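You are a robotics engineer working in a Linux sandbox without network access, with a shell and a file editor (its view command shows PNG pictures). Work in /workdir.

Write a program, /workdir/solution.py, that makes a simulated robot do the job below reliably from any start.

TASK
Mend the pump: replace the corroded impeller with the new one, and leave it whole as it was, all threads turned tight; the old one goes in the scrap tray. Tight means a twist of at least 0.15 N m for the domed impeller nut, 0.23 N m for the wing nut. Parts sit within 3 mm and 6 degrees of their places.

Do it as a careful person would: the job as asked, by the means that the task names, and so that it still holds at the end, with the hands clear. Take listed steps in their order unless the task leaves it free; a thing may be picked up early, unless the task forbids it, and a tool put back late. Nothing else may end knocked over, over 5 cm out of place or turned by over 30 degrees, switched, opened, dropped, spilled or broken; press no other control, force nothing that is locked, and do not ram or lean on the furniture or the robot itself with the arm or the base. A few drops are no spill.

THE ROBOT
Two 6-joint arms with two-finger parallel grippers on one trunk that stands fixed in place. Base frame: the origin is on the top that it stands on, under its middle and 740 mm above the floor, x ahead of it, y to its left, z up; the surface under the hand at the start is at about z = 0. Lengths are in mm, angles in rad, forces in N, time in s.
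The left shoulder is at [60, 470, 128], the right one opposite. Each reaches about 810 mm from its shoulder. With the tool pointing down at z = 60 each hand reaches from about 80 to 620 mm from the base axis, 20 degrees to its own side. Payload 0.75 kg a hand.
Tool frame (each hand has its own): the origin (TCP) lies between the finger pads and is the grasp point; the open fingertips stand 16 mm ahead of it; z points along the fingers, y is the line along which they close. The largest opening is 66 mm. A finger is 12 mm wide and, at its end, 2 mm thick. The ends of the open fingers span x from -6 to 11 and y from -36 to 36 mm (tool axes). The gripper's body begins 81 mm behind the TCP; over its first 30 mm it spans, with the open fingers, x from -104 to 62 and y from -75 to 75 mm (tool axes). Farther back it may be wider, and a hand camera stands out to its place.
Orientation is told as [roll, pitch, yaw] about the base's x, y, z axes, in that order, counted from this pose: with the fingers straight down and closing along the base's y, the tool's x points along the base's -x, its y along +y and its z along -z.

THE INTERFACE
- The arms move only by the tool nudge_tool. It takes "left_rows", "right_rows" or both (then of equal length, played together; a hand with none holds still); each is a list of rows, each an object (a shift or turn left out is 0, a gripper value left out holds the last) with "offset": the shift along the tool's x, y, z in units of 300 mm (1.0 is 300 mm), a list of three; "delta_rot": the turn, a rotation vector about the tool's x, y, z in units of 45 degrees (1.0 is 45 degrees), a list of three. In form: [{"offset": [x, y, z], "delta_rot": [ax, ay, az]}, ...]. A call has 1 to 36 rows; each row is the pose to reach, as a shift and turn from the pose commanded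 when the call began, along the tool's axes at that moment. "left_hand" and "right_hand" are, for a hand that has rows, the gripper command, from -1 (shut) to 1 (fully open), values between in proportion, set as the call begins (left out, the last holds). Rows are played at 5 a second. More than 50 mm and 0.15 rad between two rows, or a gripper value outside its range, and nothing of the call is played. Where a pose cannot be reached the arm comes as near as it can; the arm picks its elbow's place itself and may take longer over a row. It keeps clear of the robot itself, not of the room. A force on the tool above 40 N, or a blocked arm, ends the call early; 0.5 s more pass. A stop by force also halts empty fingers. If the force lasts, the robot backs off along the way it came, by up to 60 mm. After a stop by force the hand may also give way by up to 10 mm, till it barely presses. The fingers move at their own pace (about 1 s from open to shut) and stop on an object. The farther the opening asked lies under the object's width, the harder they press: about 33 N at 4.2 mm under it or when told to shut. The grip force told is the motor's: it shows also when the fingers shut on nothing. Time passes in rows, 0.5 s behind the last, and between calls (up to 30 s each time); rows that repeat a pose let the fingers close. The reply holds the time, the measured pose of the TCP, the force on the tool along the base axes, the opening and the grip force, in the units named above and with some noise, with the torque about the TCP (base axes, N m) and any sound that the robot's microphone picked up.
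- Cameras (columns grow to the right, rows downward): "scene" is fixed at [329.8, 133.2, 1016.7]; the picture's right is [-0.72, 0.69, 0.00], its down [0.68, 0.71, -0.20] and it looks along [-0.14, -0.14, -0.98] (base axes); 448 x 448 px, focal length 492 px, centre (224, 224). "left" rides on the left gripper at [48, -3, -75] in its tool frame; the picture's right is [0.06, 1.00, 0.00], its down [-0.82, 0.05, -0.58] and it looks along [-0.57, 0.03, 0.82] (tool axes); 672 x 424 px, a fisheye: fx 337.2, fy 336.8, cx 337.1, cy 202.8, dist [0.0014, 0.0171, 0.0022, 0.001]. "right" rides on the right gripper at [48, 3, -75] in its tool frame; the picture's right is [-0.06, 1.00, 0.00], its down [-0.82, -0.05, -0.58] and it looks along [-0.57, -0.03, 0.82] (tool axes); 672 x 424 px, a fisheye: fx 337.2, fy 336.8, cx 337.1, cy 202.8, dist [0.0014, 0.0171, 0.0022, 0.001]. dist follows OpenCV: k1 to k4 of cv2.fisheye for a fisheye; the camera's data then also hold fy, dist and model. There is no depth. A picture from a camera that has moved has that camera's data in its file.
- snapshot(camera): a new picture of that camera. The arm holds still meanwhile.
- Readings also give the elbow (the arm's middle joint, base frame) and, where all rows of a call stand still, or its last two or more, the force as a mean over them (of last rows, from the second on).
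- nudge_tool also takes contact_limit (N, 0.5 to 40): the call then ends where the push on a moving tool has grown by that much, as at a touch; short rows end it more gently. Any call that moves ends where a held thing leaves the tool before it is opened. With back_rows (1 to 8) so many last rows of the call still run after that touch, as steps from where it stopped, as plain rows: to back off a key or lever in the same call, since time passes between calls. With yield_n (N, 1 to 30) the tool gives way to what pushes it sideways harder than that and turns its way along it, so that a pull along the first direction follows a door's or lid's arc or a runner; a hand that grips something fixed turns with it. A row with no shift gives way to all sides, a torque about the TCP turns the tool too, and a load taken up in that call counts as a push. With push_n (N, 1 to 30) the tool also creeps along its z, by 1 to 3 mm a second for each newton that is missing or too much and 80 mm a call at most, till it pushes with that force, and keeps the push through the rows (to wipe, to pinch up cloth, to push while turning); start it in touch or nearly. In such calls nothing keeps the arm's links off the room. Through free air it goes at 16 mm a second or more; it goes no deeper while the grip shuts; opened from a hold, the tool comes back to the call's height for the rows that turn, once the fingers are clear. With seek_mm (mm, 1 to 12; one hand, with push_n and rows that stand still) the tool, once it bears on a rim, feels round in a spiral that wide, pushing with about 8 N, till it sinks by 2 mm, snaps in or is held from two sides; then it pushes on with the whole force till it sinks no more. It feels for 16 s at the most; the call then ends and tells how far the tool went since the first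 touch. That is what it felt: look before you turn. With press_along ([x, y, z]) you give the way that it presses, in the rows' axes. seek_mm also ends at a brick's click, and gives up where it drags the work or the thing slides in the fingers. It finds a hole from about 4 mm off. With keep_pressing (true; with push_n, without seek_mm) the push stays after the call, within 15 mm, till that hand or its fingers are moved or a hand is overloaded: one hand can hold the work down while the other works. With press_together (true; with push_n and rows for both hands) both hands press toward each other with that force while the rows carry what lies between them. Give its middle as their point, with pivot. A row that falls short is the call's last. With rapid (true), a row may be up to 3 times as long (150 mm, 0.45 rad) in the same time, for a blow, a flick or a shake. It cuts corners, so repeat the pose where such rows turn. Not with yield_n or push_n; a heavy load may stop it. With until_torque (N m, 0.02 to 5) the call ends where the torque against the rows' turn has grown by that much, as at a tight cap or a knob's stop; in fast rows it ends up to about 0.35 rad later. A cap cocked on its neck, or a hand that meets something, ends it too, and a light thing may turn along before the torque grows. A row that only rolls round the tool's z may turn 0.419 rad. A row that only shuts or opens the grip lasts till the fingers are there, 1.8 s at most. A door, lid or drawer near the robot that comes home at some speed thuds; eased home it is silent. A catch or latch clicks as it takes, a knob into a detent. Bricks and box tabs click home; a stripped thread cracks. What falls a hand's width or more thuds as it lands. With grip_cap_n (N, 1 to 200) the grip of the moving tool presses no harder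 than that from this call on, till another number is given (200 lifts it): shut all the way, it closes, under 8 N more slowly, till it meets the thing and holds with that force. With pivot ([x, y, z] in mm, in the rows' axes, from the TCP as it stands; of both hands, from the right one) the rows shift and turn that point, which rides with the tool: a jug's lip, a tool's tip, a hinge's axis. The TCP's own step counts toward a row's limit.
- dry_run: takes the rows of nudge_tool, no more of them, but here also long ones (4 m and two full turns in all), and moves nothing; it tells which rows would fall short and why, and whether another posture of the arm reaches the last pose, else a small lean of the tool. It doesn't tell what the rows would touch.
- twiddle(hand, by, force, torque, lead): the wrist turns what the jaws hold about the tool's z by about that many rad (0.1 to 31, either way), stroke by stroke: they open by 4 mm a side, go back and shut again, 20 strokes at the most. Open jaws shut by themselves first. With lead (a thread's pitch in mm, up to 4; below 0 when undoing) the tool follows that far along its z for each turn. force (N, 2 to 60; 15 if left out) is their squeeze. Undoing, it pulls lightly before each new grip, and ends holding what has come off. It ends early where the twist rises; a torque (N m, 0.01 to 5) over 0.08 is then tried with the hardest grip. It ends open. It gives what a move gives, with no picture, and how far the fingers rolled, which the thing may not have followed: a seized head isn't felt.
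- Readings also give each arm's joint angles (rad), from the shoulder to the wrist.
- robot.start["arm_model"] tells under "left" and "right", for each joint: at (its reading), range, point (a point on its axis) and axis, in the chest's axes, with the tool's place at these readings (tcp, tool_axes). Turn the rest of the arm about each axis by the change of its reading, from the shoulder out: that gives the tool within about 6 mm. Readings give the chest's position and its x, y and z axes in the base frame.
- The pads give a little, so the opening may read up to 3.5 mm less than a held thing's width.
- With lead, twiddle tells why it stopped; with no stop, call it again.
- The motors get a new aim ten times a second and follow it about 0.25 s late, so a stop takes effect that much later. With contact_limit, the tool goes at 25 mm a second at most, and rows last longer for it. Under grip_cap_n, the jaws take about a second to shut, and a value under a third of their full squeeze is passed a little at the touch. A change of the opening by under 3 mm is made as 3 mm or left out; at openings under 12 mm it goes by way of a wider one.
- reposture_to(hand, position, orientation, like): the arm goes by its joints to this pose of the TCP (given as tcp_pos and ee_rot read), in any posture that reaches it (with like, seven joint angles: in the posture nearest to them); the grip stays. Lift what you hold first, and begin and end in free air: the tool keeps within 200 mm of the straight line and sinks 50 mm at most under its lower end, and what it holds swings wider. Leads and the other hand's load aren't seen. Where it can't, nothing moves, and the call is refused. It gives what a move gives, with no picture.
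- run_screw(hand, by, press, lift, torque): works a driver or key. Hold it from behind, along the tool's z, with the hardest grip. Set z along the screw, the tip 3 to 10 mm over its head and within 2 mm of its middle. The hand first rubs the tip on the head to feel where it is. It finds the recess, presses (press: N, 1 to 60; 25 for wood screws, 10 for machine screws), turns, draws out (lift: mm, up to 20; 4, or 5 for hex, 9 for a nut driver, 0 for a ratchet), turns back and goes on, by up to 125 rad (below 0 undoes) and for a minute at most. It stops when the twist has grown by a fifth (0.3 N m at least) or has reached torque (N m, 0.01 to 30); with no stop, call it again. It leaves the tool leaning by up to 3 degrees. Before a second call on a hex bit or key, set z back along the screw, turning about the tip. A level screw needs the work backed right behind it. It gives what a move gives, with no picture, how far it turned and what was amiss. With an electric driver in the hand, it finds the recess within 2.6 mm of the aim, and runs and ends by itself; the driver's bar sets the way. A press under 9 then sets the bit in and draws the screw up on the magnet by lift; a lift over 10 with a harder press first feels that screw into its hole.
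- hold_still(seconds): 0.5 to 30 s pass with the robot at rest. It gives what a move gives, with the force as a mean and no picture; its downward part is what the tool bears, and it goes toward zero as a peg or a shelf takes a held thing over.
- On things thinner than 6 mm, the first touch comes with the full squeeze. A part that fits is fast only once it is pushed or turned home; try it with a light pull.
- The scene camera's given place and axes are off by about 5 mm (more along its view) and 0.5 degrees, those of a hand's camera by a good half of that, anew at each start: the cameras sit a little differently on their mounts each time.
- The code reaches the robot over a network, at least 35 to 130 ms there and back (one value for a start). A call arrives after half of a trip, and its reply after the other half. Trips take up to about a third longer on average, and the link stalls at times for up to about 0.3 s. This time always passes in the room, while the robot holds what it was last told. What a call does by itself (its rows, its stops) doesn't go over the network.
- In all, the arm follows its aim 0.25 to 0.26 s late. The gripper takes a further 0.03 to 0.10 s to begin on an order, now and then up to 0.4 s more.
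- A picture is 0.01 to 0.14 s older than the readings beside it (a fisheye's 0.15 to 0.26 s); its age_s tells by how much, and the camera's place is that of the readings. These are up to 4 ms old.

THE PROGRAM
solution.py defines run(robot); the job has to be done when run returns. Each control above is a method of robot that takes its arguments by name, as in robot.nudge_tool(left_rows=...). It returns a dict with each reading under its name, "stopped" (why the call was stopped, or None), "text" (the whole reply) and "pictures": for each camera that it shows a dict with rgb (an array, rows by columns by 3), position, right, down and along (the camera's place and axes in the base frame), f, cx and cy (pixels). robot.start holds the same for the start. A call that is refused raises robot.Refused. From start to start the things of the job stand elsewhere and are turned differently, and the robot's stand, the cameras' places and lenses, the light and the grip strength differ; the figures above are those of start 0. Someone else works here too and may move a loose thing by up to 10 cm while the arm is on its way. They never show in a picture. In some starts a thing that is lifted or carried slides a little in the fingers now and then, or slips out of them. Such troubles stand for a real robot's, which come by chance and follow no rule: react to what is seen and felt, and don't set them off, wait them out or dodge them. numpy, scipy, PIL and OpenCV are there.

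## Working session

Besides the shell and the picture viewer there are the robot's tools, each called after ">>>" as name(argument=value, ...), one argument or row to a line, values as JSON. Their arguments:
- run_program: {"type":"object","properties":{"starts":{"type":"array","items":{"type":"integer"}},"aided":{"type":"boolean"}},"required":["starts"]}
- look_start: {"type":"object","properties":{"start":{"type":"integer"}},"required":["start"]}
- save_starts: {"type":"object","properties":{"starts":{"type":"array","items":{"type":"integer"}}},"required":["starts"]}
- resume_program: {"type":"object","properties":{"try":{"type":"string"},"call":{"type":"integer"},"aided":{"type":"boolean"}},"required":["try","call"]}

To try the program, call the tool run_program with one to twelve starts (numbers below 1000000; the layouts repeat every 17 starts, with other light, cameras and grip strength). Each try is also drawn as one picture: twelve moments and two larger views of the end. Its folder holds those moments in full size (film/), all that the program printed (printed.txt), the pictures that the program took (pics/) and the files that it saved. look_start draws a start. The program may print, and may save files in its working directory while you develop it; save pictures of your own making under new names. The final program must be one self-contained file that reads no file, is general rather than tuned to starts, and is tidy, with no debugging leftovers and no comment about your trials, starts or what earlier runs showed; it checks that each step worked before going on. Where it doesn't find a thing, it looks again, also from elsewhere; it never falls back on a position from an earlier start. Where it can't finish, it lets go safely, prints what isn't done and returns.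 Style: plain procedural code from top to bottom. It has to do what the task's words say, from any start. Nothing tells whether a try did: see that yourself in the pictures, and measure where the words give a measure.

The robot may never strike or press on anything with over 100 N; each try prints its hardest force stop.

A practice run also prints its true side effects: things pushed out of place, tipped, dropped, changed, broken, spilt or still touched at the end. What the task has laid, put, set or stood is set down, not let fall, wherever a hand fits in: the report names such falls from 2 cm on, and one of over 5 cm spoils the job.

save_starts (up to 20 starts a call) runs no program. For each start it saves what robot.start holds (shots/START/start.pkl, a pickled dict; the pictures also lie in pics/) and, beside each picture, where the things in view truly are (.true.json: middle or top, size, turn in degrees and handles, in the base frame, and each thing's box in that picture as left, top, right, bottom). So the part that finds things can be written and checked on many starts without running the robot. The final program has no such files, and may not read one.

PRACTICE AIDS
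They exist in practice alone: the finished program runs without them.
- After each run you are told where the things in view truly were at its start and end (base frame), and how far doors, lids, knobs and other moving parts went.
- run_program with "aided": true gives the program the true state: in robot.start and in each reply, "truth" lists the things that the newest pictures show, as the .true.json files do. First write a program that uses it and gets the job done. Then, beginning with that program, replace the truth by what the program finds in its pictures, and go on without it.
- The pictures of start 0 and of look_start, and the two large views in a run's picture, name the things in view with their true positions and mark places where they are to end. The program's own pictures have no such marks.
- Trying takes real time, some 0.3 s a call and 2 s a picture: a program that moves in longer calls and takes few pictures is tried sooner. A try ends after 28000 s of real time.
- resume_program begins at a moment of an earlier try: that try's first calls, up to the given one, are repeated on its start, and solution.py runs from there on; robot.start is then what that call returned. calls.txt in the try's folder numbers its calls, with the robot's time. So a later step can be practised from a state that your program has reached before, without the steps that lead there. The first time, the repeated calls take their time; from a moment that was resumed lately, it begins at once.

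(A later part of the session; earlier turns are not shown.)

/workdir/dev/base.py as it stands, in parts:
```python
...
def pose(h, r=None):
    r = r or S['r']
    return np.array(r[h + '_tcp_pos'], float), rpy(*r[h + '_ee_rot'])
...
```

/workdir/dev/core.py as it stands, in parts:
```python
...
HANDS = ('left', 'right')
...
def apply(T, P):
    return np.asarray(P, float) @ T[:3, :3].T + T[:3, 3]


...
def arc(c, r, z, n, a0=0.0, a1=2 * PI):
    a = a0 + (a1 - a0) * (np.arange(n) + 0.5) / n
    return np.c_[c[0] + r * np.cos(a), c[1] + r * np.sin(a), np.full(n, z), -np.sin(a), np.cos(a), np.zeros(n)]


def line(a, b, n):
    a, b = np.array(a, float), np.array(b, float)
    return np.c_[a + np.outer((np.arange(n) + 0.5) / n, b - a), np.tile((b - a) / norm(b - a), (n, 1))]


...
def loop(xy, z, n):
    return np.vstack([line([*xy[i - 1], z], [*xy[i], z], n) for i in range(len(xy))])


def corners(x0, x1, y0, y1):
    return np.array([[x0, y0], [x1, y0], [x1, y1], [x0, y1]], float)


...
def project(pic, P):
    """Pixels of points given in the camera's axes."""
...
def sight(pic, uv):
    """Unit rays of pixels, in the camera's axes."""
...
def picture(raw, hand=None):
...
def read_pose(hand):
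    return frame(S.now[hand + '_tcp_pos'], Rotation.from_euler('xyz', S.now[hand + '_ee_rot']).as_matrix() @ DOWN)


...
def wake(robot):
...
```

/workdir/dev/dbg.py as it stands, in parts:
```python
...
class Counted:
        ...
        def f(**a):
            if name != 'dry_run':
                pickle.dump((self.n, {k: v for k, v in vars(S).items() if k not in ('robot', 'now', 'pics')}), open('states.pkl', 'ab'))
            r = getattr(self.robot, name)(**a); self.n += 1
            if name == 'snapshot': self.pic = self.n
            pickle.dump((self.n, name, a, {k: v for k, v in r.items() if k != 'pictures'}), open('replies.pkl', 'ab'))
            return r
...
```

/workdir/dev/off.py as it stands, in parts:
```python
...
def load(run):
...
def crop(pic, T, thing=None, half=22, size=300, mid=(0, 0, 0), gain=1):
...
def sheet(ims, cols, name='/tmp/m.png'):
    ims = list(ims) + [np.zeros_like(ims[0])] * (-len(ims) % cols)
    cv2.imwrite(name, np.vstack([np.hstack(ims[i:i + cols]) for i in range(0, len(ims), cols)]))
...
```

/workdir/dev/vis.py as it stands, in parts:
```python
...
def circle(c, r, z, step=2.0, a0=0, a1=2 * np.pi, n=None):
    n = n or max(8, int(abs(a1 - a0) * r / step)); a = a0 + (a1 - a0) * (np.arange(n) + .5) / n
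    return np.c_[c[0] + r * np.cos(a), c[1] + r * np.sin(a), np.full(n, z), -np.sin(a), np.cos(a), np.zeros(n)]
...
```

View /tmp/m.png

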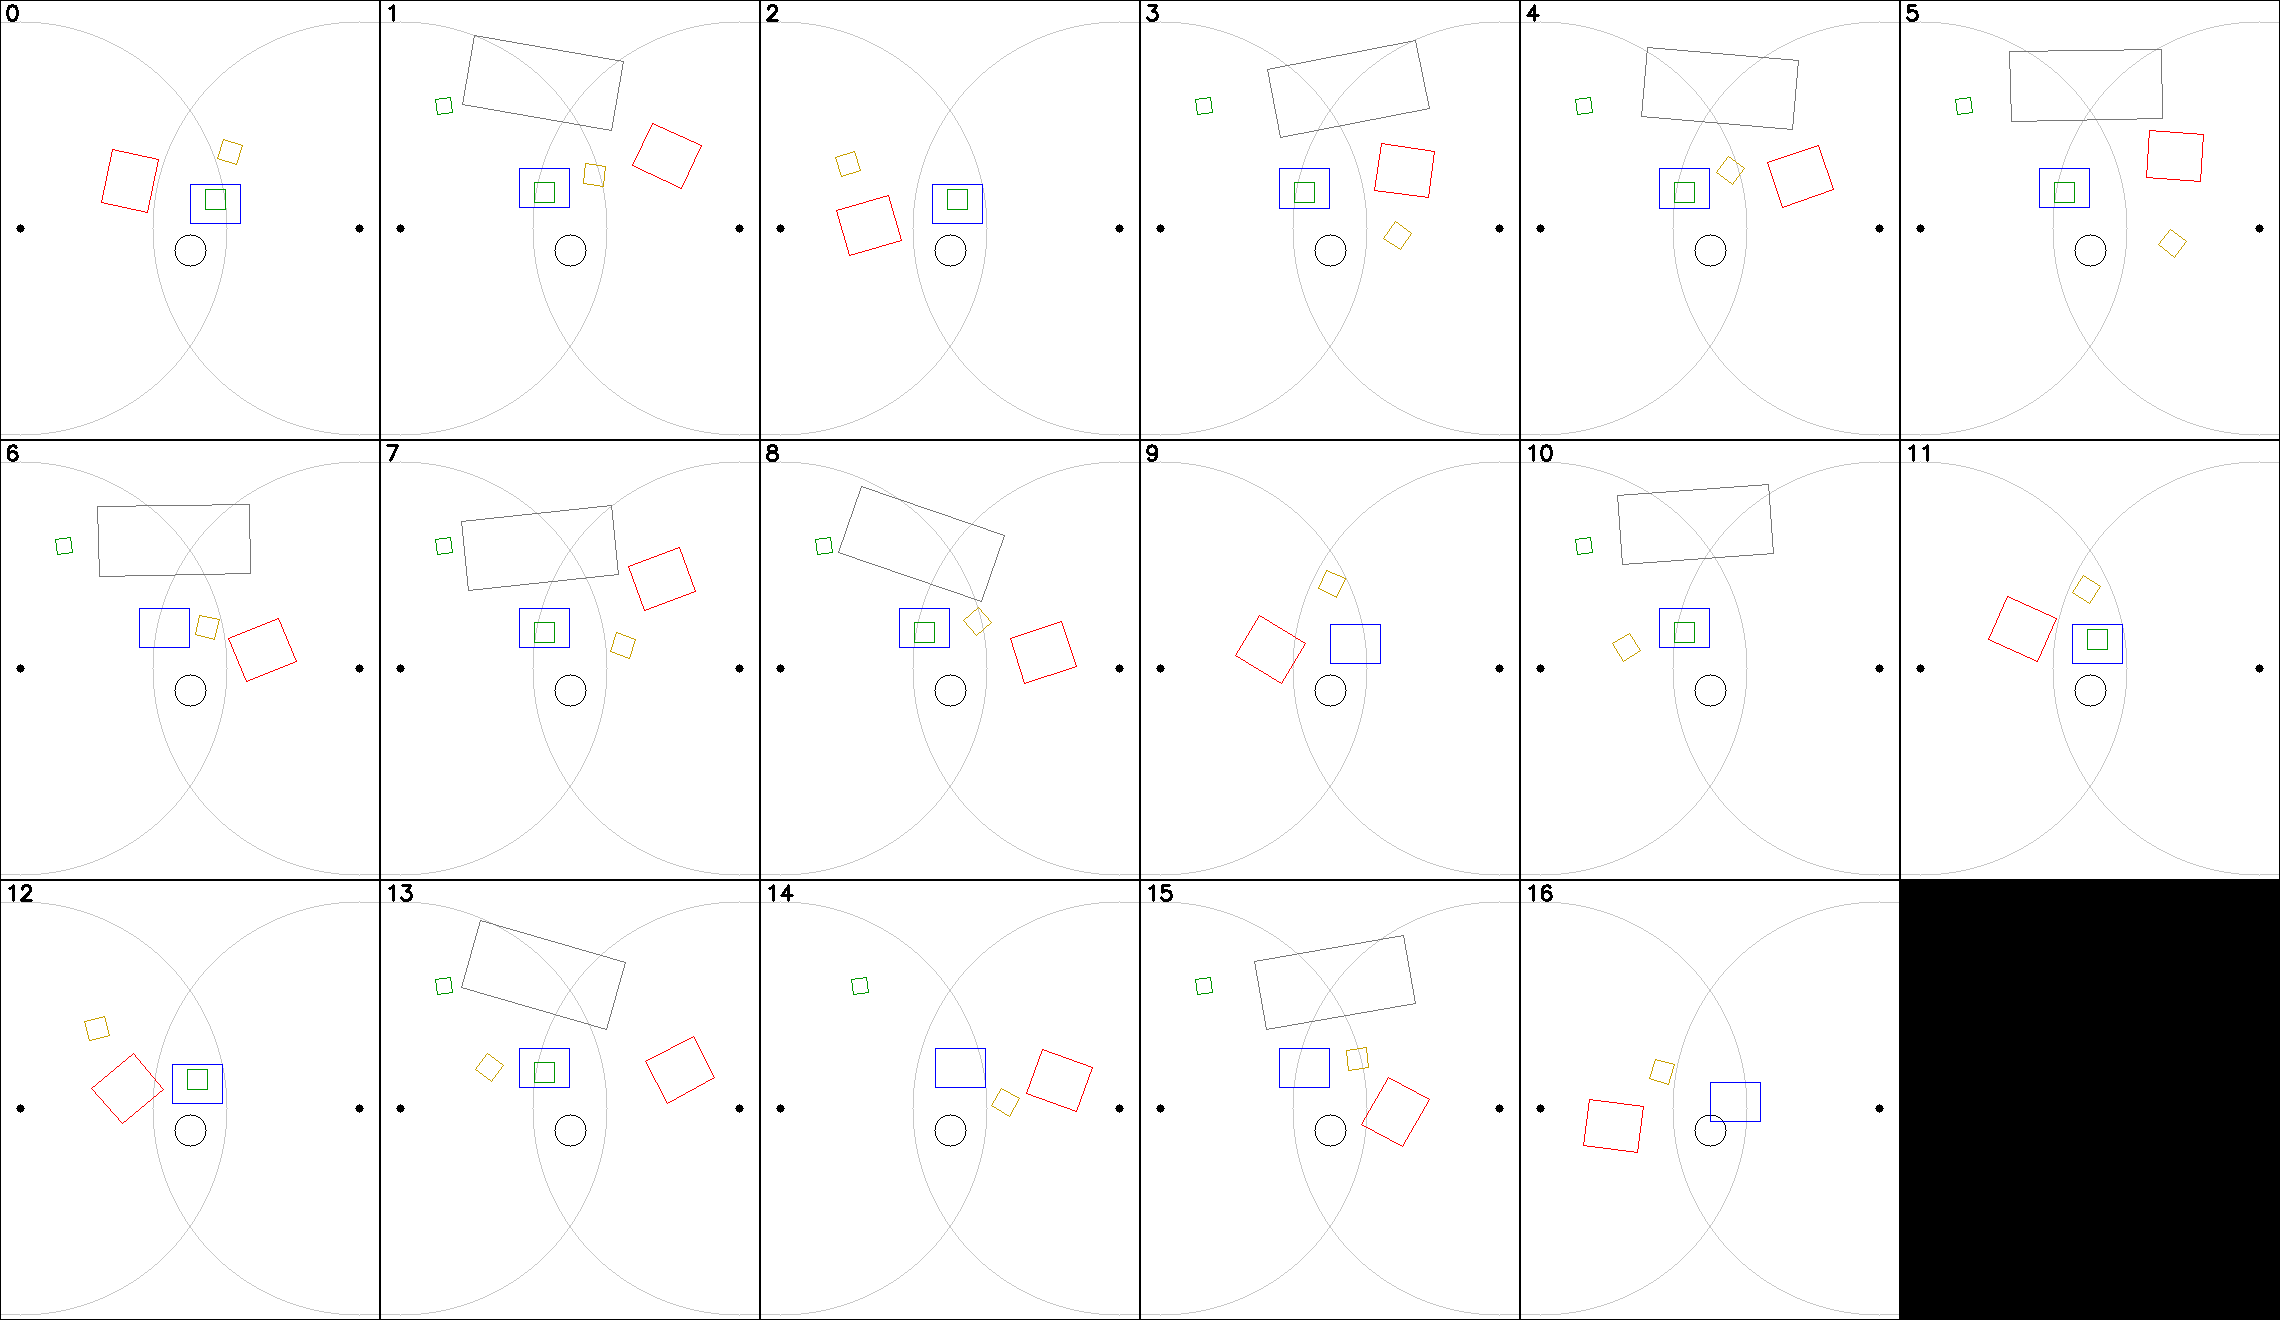

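View /tmp/m2.png

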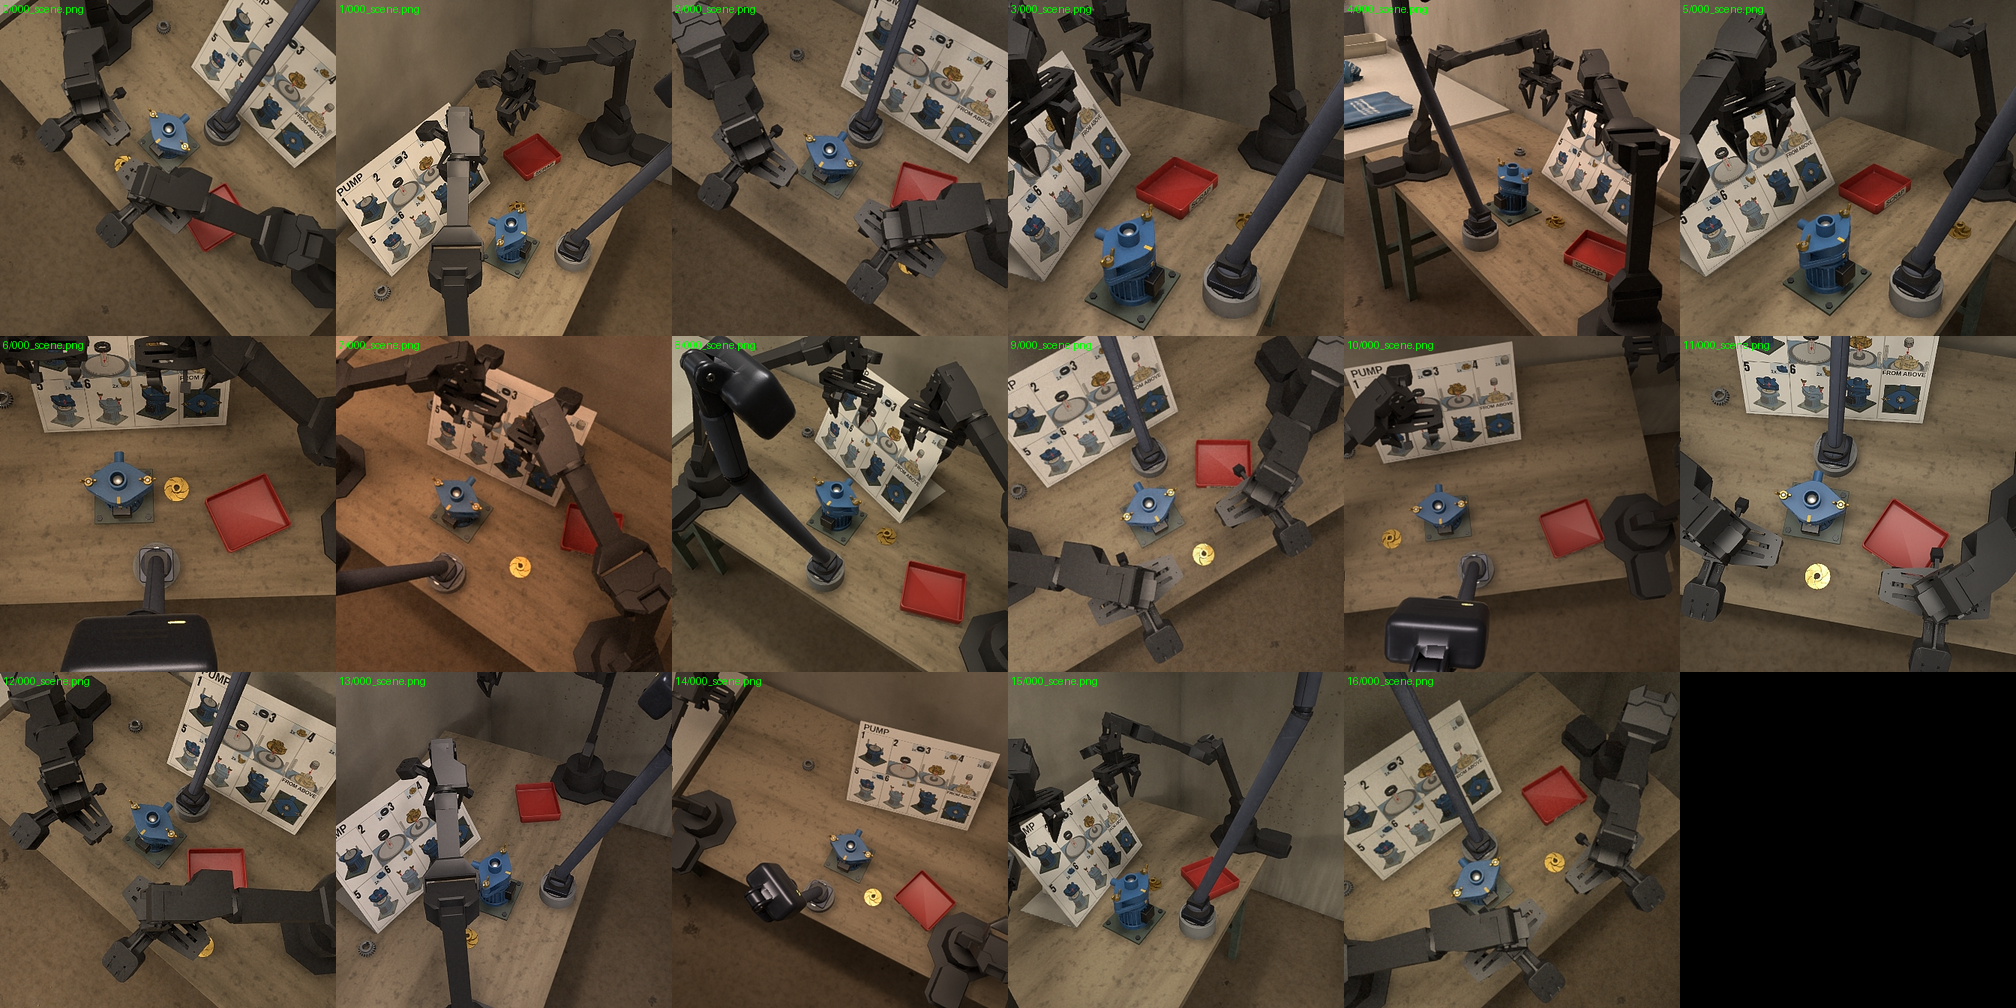

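```bash
cd /workdir; cat > /tmp/a.py <<'E'
import sys; sys.path.insert(0,'/workdir/dev')
from off import *
import json
def start(k):
    st=pickle.load(open(f'/workdir/shots/{k}/start.pkl','rb')); wake(SimpleNamespace(start=st)); return st
# mast axis: intersect planes through the tube's centre line in several scene pictures
for k in range(17):
    st=start(k); print(k,st['left_tcp_pos'],st['left_ee_rot'],st['right_tcp_pos'],st['right_ee_rot'],st['chest position'],np.round(st['pictures']['scene']['position']))
    d=json.load(open(glob.glob(f'/workdir/shots/{k}/pics/*scene.true.json')[0])); d=d if isinstance(d,list) else d['things']
    print('     ',[(t['name'],t['yaw']) for t in d if 'nut' in t['name']])
def box(x0,x1,y0,y1,z0,z1): 
    c=corners(x0,x1,y0,y1); return np.vstack([loop(c,z0,20),loop(c,z1,20)]+[line([*p,z0],[*p,z1],10) for p in c])[:,:3]
G=np.vstack([box(-35,35,-75,75,-111,-81),box(-104,-35,-35,35,-140,-81),box(30,75,-22,22,-110,-62)])
ims=[]
for k in (0,3,4,9,11,15):
    st=start(k); p=picture(st['pictures']['scene']); im=cv2.resize(np.clip(p.rgb[:,:,::-1]*1.6,0,255).astype(np.uint8),None,fx=1.5,fy=1.5,interpolation=cv2.INTER_CUBIC)
    P=[apply(read_pose(h),G) for h in HANDS]+[arc(O,45,z,40)[:,:3] for z in (0,30)]+[arc((-(z-70)*.4,0),20,z,20)[:,:3] for z in range(70,500,60)]+[arc((60,s*470),100,0,60)[:,:3] for s in (1,-1)]
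    for u,v in project(p,apply(inv(p.pose),np.vstack(P))): cv2.circle(im,(int(u*1.5),int(v*1.5)),0,(0,255,0),-1)
    ims.append(im)
sheet(ims,3)
E
python /tmp/a.py
```

```text
0 [284.0, 53.1, 296.0] [0.02, 0.012, -0.007] [257.7, -130.5, 297.1] [-0.018, 0.013, 0.005] [-0.1, 0.0, 127.9] [ 330.  133. 1017.]
      [('domed impeller nut', 90.0), ('wing nut', 90.0), ('wing nut', 90.0)]
1 [274.5, 91.3, 296.7] [0.018, 0.01, -0.005] [256.0, -134.4, 297.2] [-0.017, 0.01, 0.006] [-0.1, 0.1, 128.0] [-143.  660. 1165.]
      [('domed impeller nut', -90.0), ('wing nut', -90.0), ('wing nut', -90.0)]
2 [280.5, 216.4, 297.4] [0.014, 0.014, -0.005] [280.8, -64.0, 296.0] [-0.019, 0.011, 0.007] [0.1, 0.1, 128.1] [391. 172. 982.]
      [('domed impeller nut', 90.0), ('wing nut', 90.0), ('wing nut', 90.0)]
3 [263.8, 119.6, 296.9] [0.019, 0.01, -0.002] [270.3, -101.5, 296.4] [-0.019, 0.01, 0.007] [0.1, 0.1, 127.9] [-166.  494.  676.]
      [('domed impeller nut', -90.0), ('wing nut', -90.0), ('wing nut', -90.0)]
4 [270.4, 102.1, 296.6] [0.019, 0.01, -0.004] [256.8, -131.3, 297.3] [-0.018, 0.012, 0.009] [-0.2, 0.1, 128.1] [-529. -869.  796.]
      [('domed impeller nut', -90.0), ('wing nut', -90.0), ('wing nut', -90.0)]
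5 [256.8, 133.6, 297.0] [0.019, 0.009, -0.003] [271.9, -95.6, 296.1] [-0.019, 0.011, 0.007] [0.0, 0.0, 128.1] [-248.  516.  640.]
      [('domed impeller nut', -90.0), ('wing nut', -90.0), ('wing nut', -90.0)]
6 [311.6, 168.5, 296.9] [0.016, 0.014, -0.004] [282.9, -54.5, 296.1] [-0.02, 0.01, 0.009] [0.1, -0.0, 128.0] [ -80.  -22. 1028.]
      [('domed impeller nut', -90.0), ('wing nut', -90.0), ('wing nut', -90.0)]
7 [274.6, 92.4, 296.8] [0.018, 0.011, -0.003] [269.1, -102.2, 296.3] [-0.017, 0.012, 0.007] [-0.0, -0.1, 128.0] [-100. -233. 1047.]
      [('domed impeller nut', -90.0), ('wing nut', -90.0), ('wing nut', -90.0)]
8 [270.4, 101.8, 296.1] [0.019, 0.012, -0.004] [267.5, -110.1, 296.7] [-0.017, 0.01, 0.005] [0.2, -0.0, 128.0] [-345. -275.  934.]
      [('domed impeller nut', -90.0), ('wing nut', -90.0), ('wing nut', -90.0)]
9 [277.5, 82.9, 296.1] [0.019, 0.011, -0.005] [308.8, -172.0, 296.7] [-0.016, 0.014, 0.007] [-0.3, -0.0, 128.0] [ 350. -118. 1008.]
      [('domed impeller nut', 90.0), ('wing nut', 90.0), ('wing nut', 90.0)]
10 [276.8, 84.9, 296.3] [0.017, 0.012, -0.005] [396.3, -470.4, 289.2] [-0.002, 0.019, 0.005] [-0.2, 0.0, 127.8] [-106.  -85. 1113.]
      [('domed impeller nut', -90.0), ('wing nut', -90.0), ('wing nut', -90.0)]
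11 [292.6, 199.6, 297.5] [0.016, 0.014, -0.002] [268.5, -103.7, 296.5] [-0.017, 0.01, 0.009] [0.1, -0.2, 128.1] [ 334.   81. 1019.]
      [('domed impeller nut', 90.0), ('wing nut', 90.0), ('wing nut', 90.0)]
12 [311.3, 168.9, 296.9] [0.016, 0.012, -0.002] [278.5, -73.5, 295.7] [-0.019, 0.012, 0.008] [0.1, -0.2, 128.1] [379. 220. 956.]
      [('domed impeller nut', 90.0), ('wing nut', 90.0), ('wing nut', 90.0)]
13 [276.9, 83.7, 296.5] [0.019, 0.011, -0.007] [396.3, -468.8, 290.1] [-0.002, 0.019, 0.0] [0.0, -0.1, 127.9] [-118.  732. 1106.]
      [('domed impeller nut', -90.0), ('wing nut', -90.0), ('wing nut', -90.0)]
14 [300.2, 471.0, 323.9] [0.0, 0.018, 0.0] [300.2, -469.8, 324.3] [-0.002, 0.016, -0.002] [0.2, -0.0, 127.9] [-220. -186. 1454.]
      [('domed impeller nut', -90.0), ('wing nut', -90.0), ('wing nut', -90.0)]
15 [285.8, 210.1, 297.6] [0.014, 0.012, -0.002] [279.6, -68.3, 295.7] [-0.021, 0.012, 0.007] [0.0, -0.0, 128.0] [-251.  546.  676.]
      [('domed impeller nut', -90.0), ('wing nut', -90.0), ('wing nut', -90.0)]
16 [270.0, 103.3, 296.1] [0.019, 0.012, -0.005] [260.7, -123.3, 297.0] [-0.016, 0.009, 0.007] [0.0, 0.0, 128.0] [ 319. -149. 1010.]
      [('domed impeller nut', 90.0), ('wing nut', 90.0), ('wing nut', 90.0)]
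```

View /tmp/m.png

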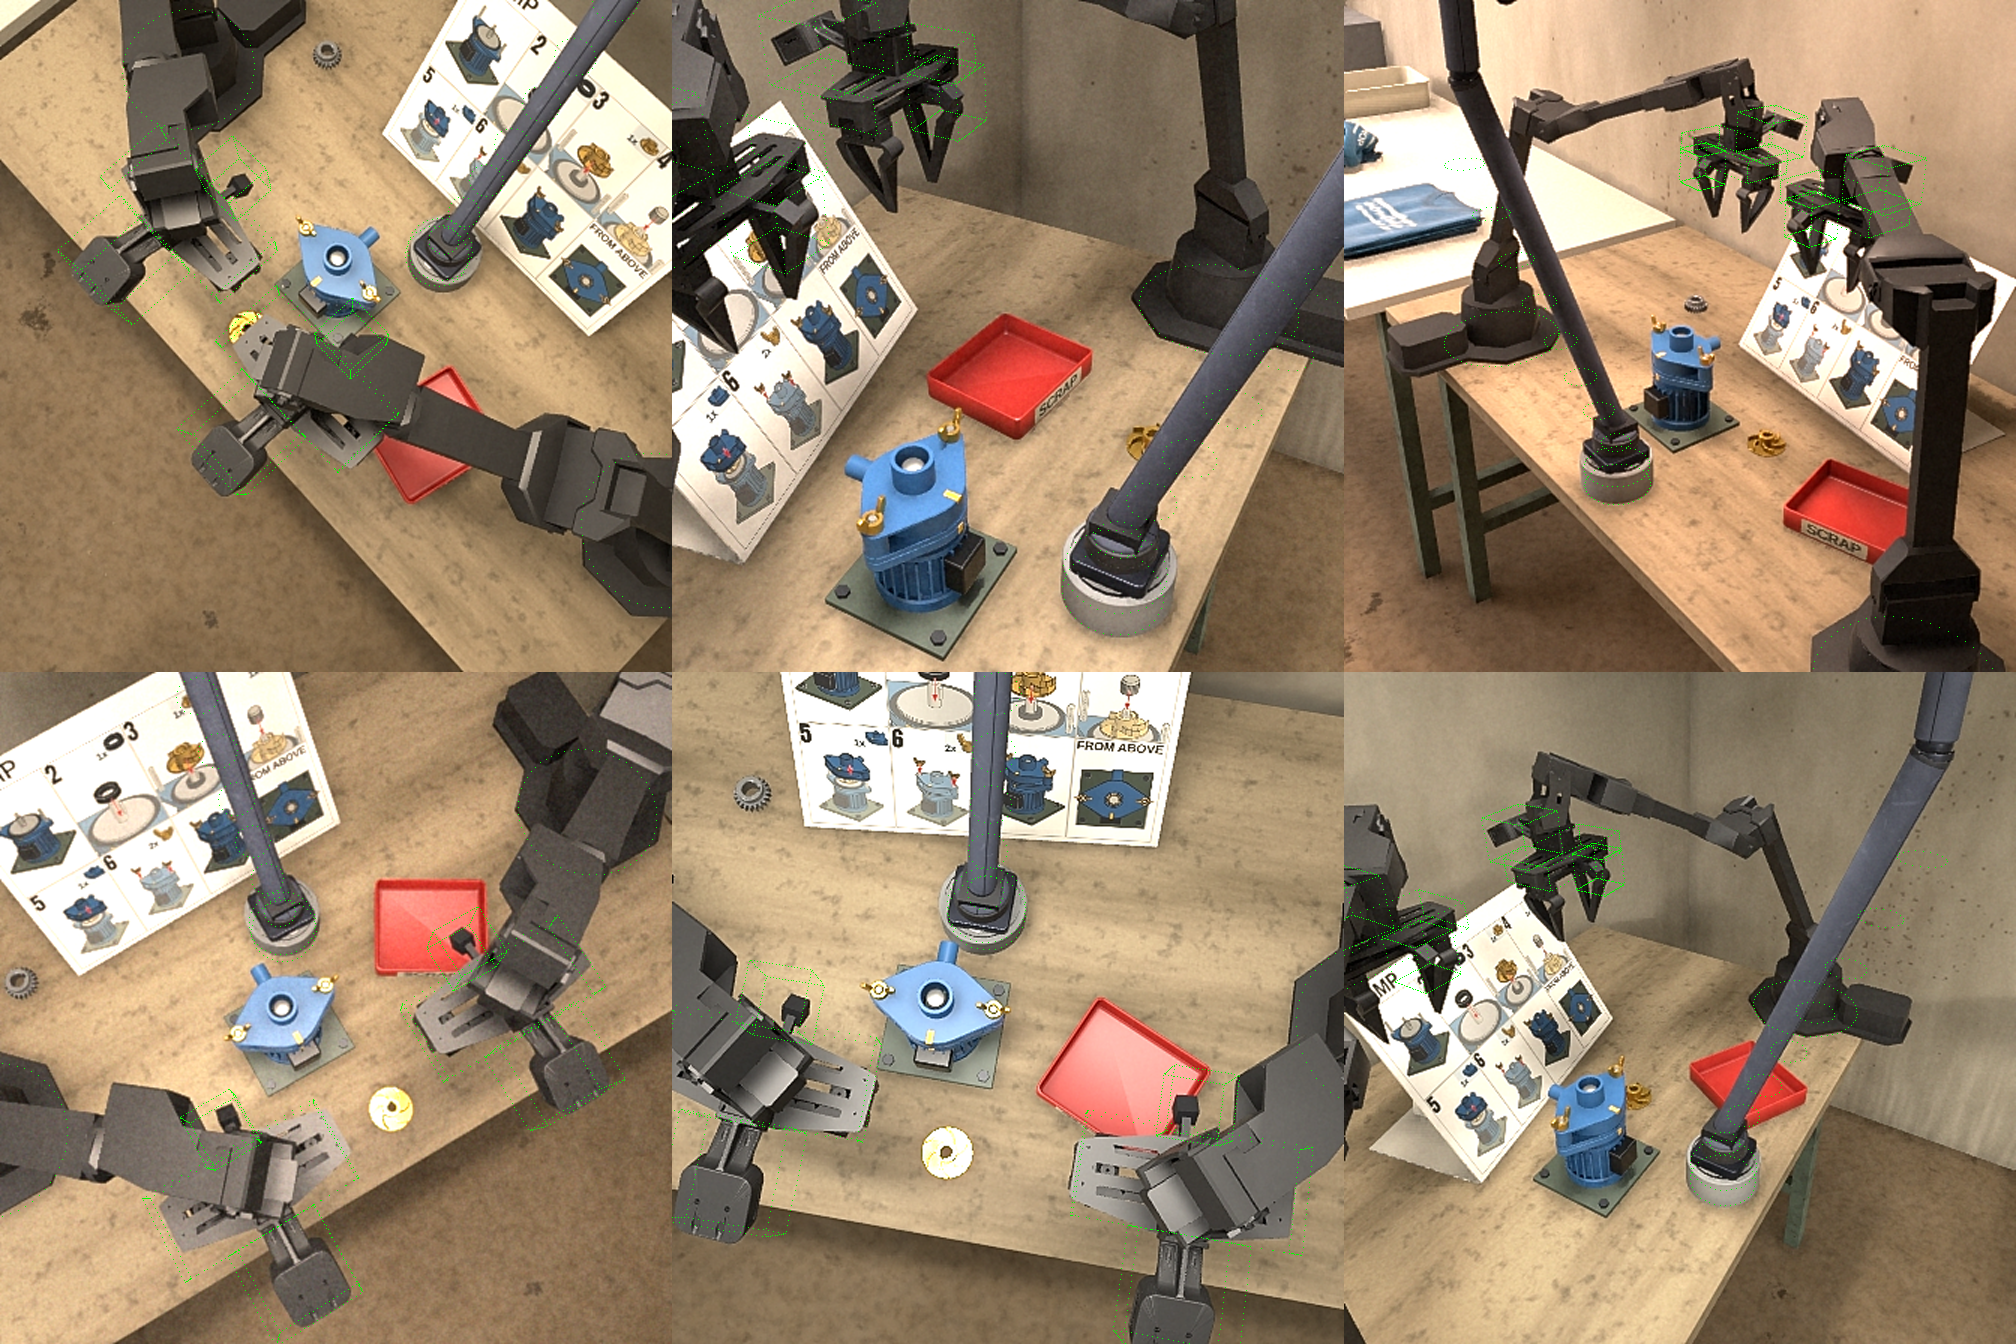

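```bash
cd /workdir; cat > /tmp/a.py <<'E'
import sys; sys.path.insert(0,'/workdir/dev')
from off import *
def start(k):
    st=pickle.load(open(f'/workdir/shots/{k}/start.pkl','rb')); wake(SimpleNamespace(start=st)); return st
for k,pts in ((4,[(1600-1344,395),(1466-1344,90),(1462-1344,20)]),(15,[(1738-1344,1110-672),(1930-1344,770-672),(1950-1344,690-672)]),(3,[(1138-672,490),(1325-672,220)])):
    p=picture(start(k)['pictures']['scene']); d=sight(p,np.array(pts)/1.5)@p.pose[:3,:3].T; e=p.pose[:3,3]
    print(k,e+d*(-e[1]/d[:,1])[:,None])
def box(x0,x1,y0,y1,z0,z1): 
    c=corners(x0,x1,y0,y1); return np.vstack([loop(c,z0,30),loop(c,z1,30)]+[line([*p,z0],[*p,z1],20) for p in c])[:,:3]
G=np.vstack([box(-30,32,-76,76,-100,-78),box(-118,-65,-28,28,-150,-88),box(40,64,-10,10,-98,-70),box(-35,35,-35,35,-215,-100)])
ims=[]
for k,h in ((3,'right'),(5,'right'),(15,'right'),(4,'left'),(8,'right'),(11,'left'),(1,'right'),(16,'left')):
    st=start(k); p=picture(st['pictures']['scene']); p.name=str(k); T=inv(p.pose)@read_pose(h)
    c=apply(T,(-20,0,-100)); uv=project(p,c)[0]; size=500; kk=size/(2*150*p.f[0]/norm(c))
    im=crop(p,T,None,150,size,(-20,0,-100),2.3)
    for u,v in (project(p,apply(T,G))-uv)*kk+size/2: cv2.circle(im,(int(u),int(v)),0,(0,255,0),-1)
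    ims.append(im)
sheet(ims,4)
E
python /tmp/a.py
```

```text
4 [[ -21.1     0.    153.25]
 [-157.17    0.    564.42]
 [-153.24    0.    630.88]]
15 [[ -15.75    0.    135.68]
 [-159.56    0.    560.96]
 [-161.84    0.    617.69]]
3 [[ -11.5     0.    136.75]
 [-103.02   -0.    409.65]]
```

View /tmp/m.png

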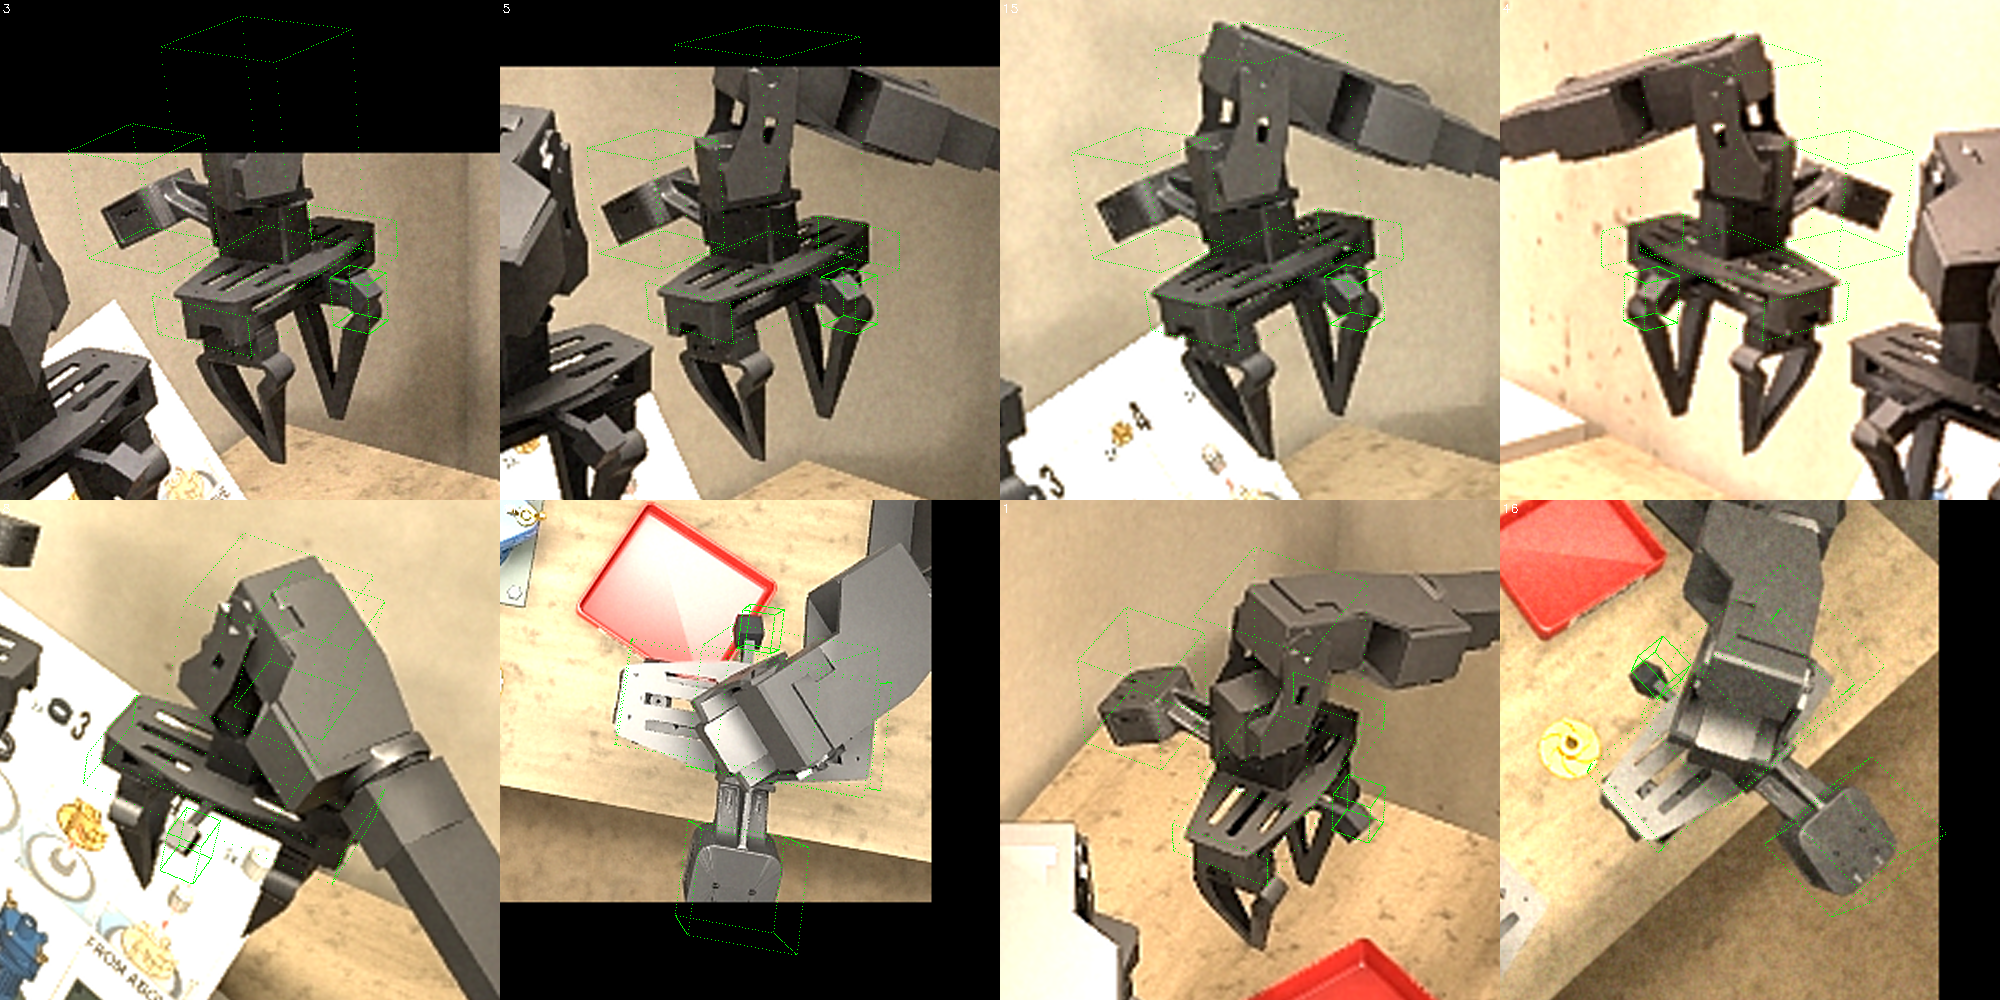

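```bash
cd /workdir; ls; ls dev runs; wc -l dev/*.py
```

```text
dev
pics
runs
shots
solution.py
start0
dev:
ba.py
ba1.py
ba2.py
ba3.py
ba4.py
ba5.py
base.py
core.py
dbg.py
e1.py
e2.py
e3.py
e4.py
fing.py
fing2.py
fit1.py
fit2.py
fit3.py
mont.py
off.py
vis.py
x1.py
x10.py
x11.py
x12.py
x13.py
x14.py
x2.py
x3.py
x4.py
x5.py
x6.py
x7.py
x8.py
x9.py
xlib.py

runs:
002_start6
003_start6
004_start6
005_start6
006_start6
007_start6
008_start1
009_start1
009_start6
010_start6
011_start6
012_start6
013_start6
014_start6
015_start6
016_start6
017_start6
018_start6
019_start6
020_start6
021_start6
022_start6
    19 dev/ba.py
    36 dev/ba1.py
    25 dev/ba2.py
    32 dev/ba3.py
    24 dev/ba4.py
    48 dev/ba5.py
    32 dev/base.py
   631 dev/core.py
    74 dev/dbg.py
    23 dev/e1.py
    24 dev/e2.py
    32 dev/e3.py
    16 dev/e4.py
    17 dev/fing.py
    48 dev/fing2.py
    40 dev/fit1.py
    16 dev/fit2.py
    10 dev/fit3.py
    19 dev/mont.py
    66 dev/off.py
   184 dev/vis.py
    27 dev/x1.py
    36 dev/x10.py
    30 dev/x11.py
    31 dev/x12.py
    73 dev/x13.py
    38 dev/x14.py
    21 dev/x2.py
     8 dev/x3.py
    60 dev/x4.py
    47 dev/x5.py
    51 dev/x6.py
    25 dev/x7.py
    38 dev/x8.py
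    33 dev/x9.py
    26 dev/xlib.py
  1960 total
```

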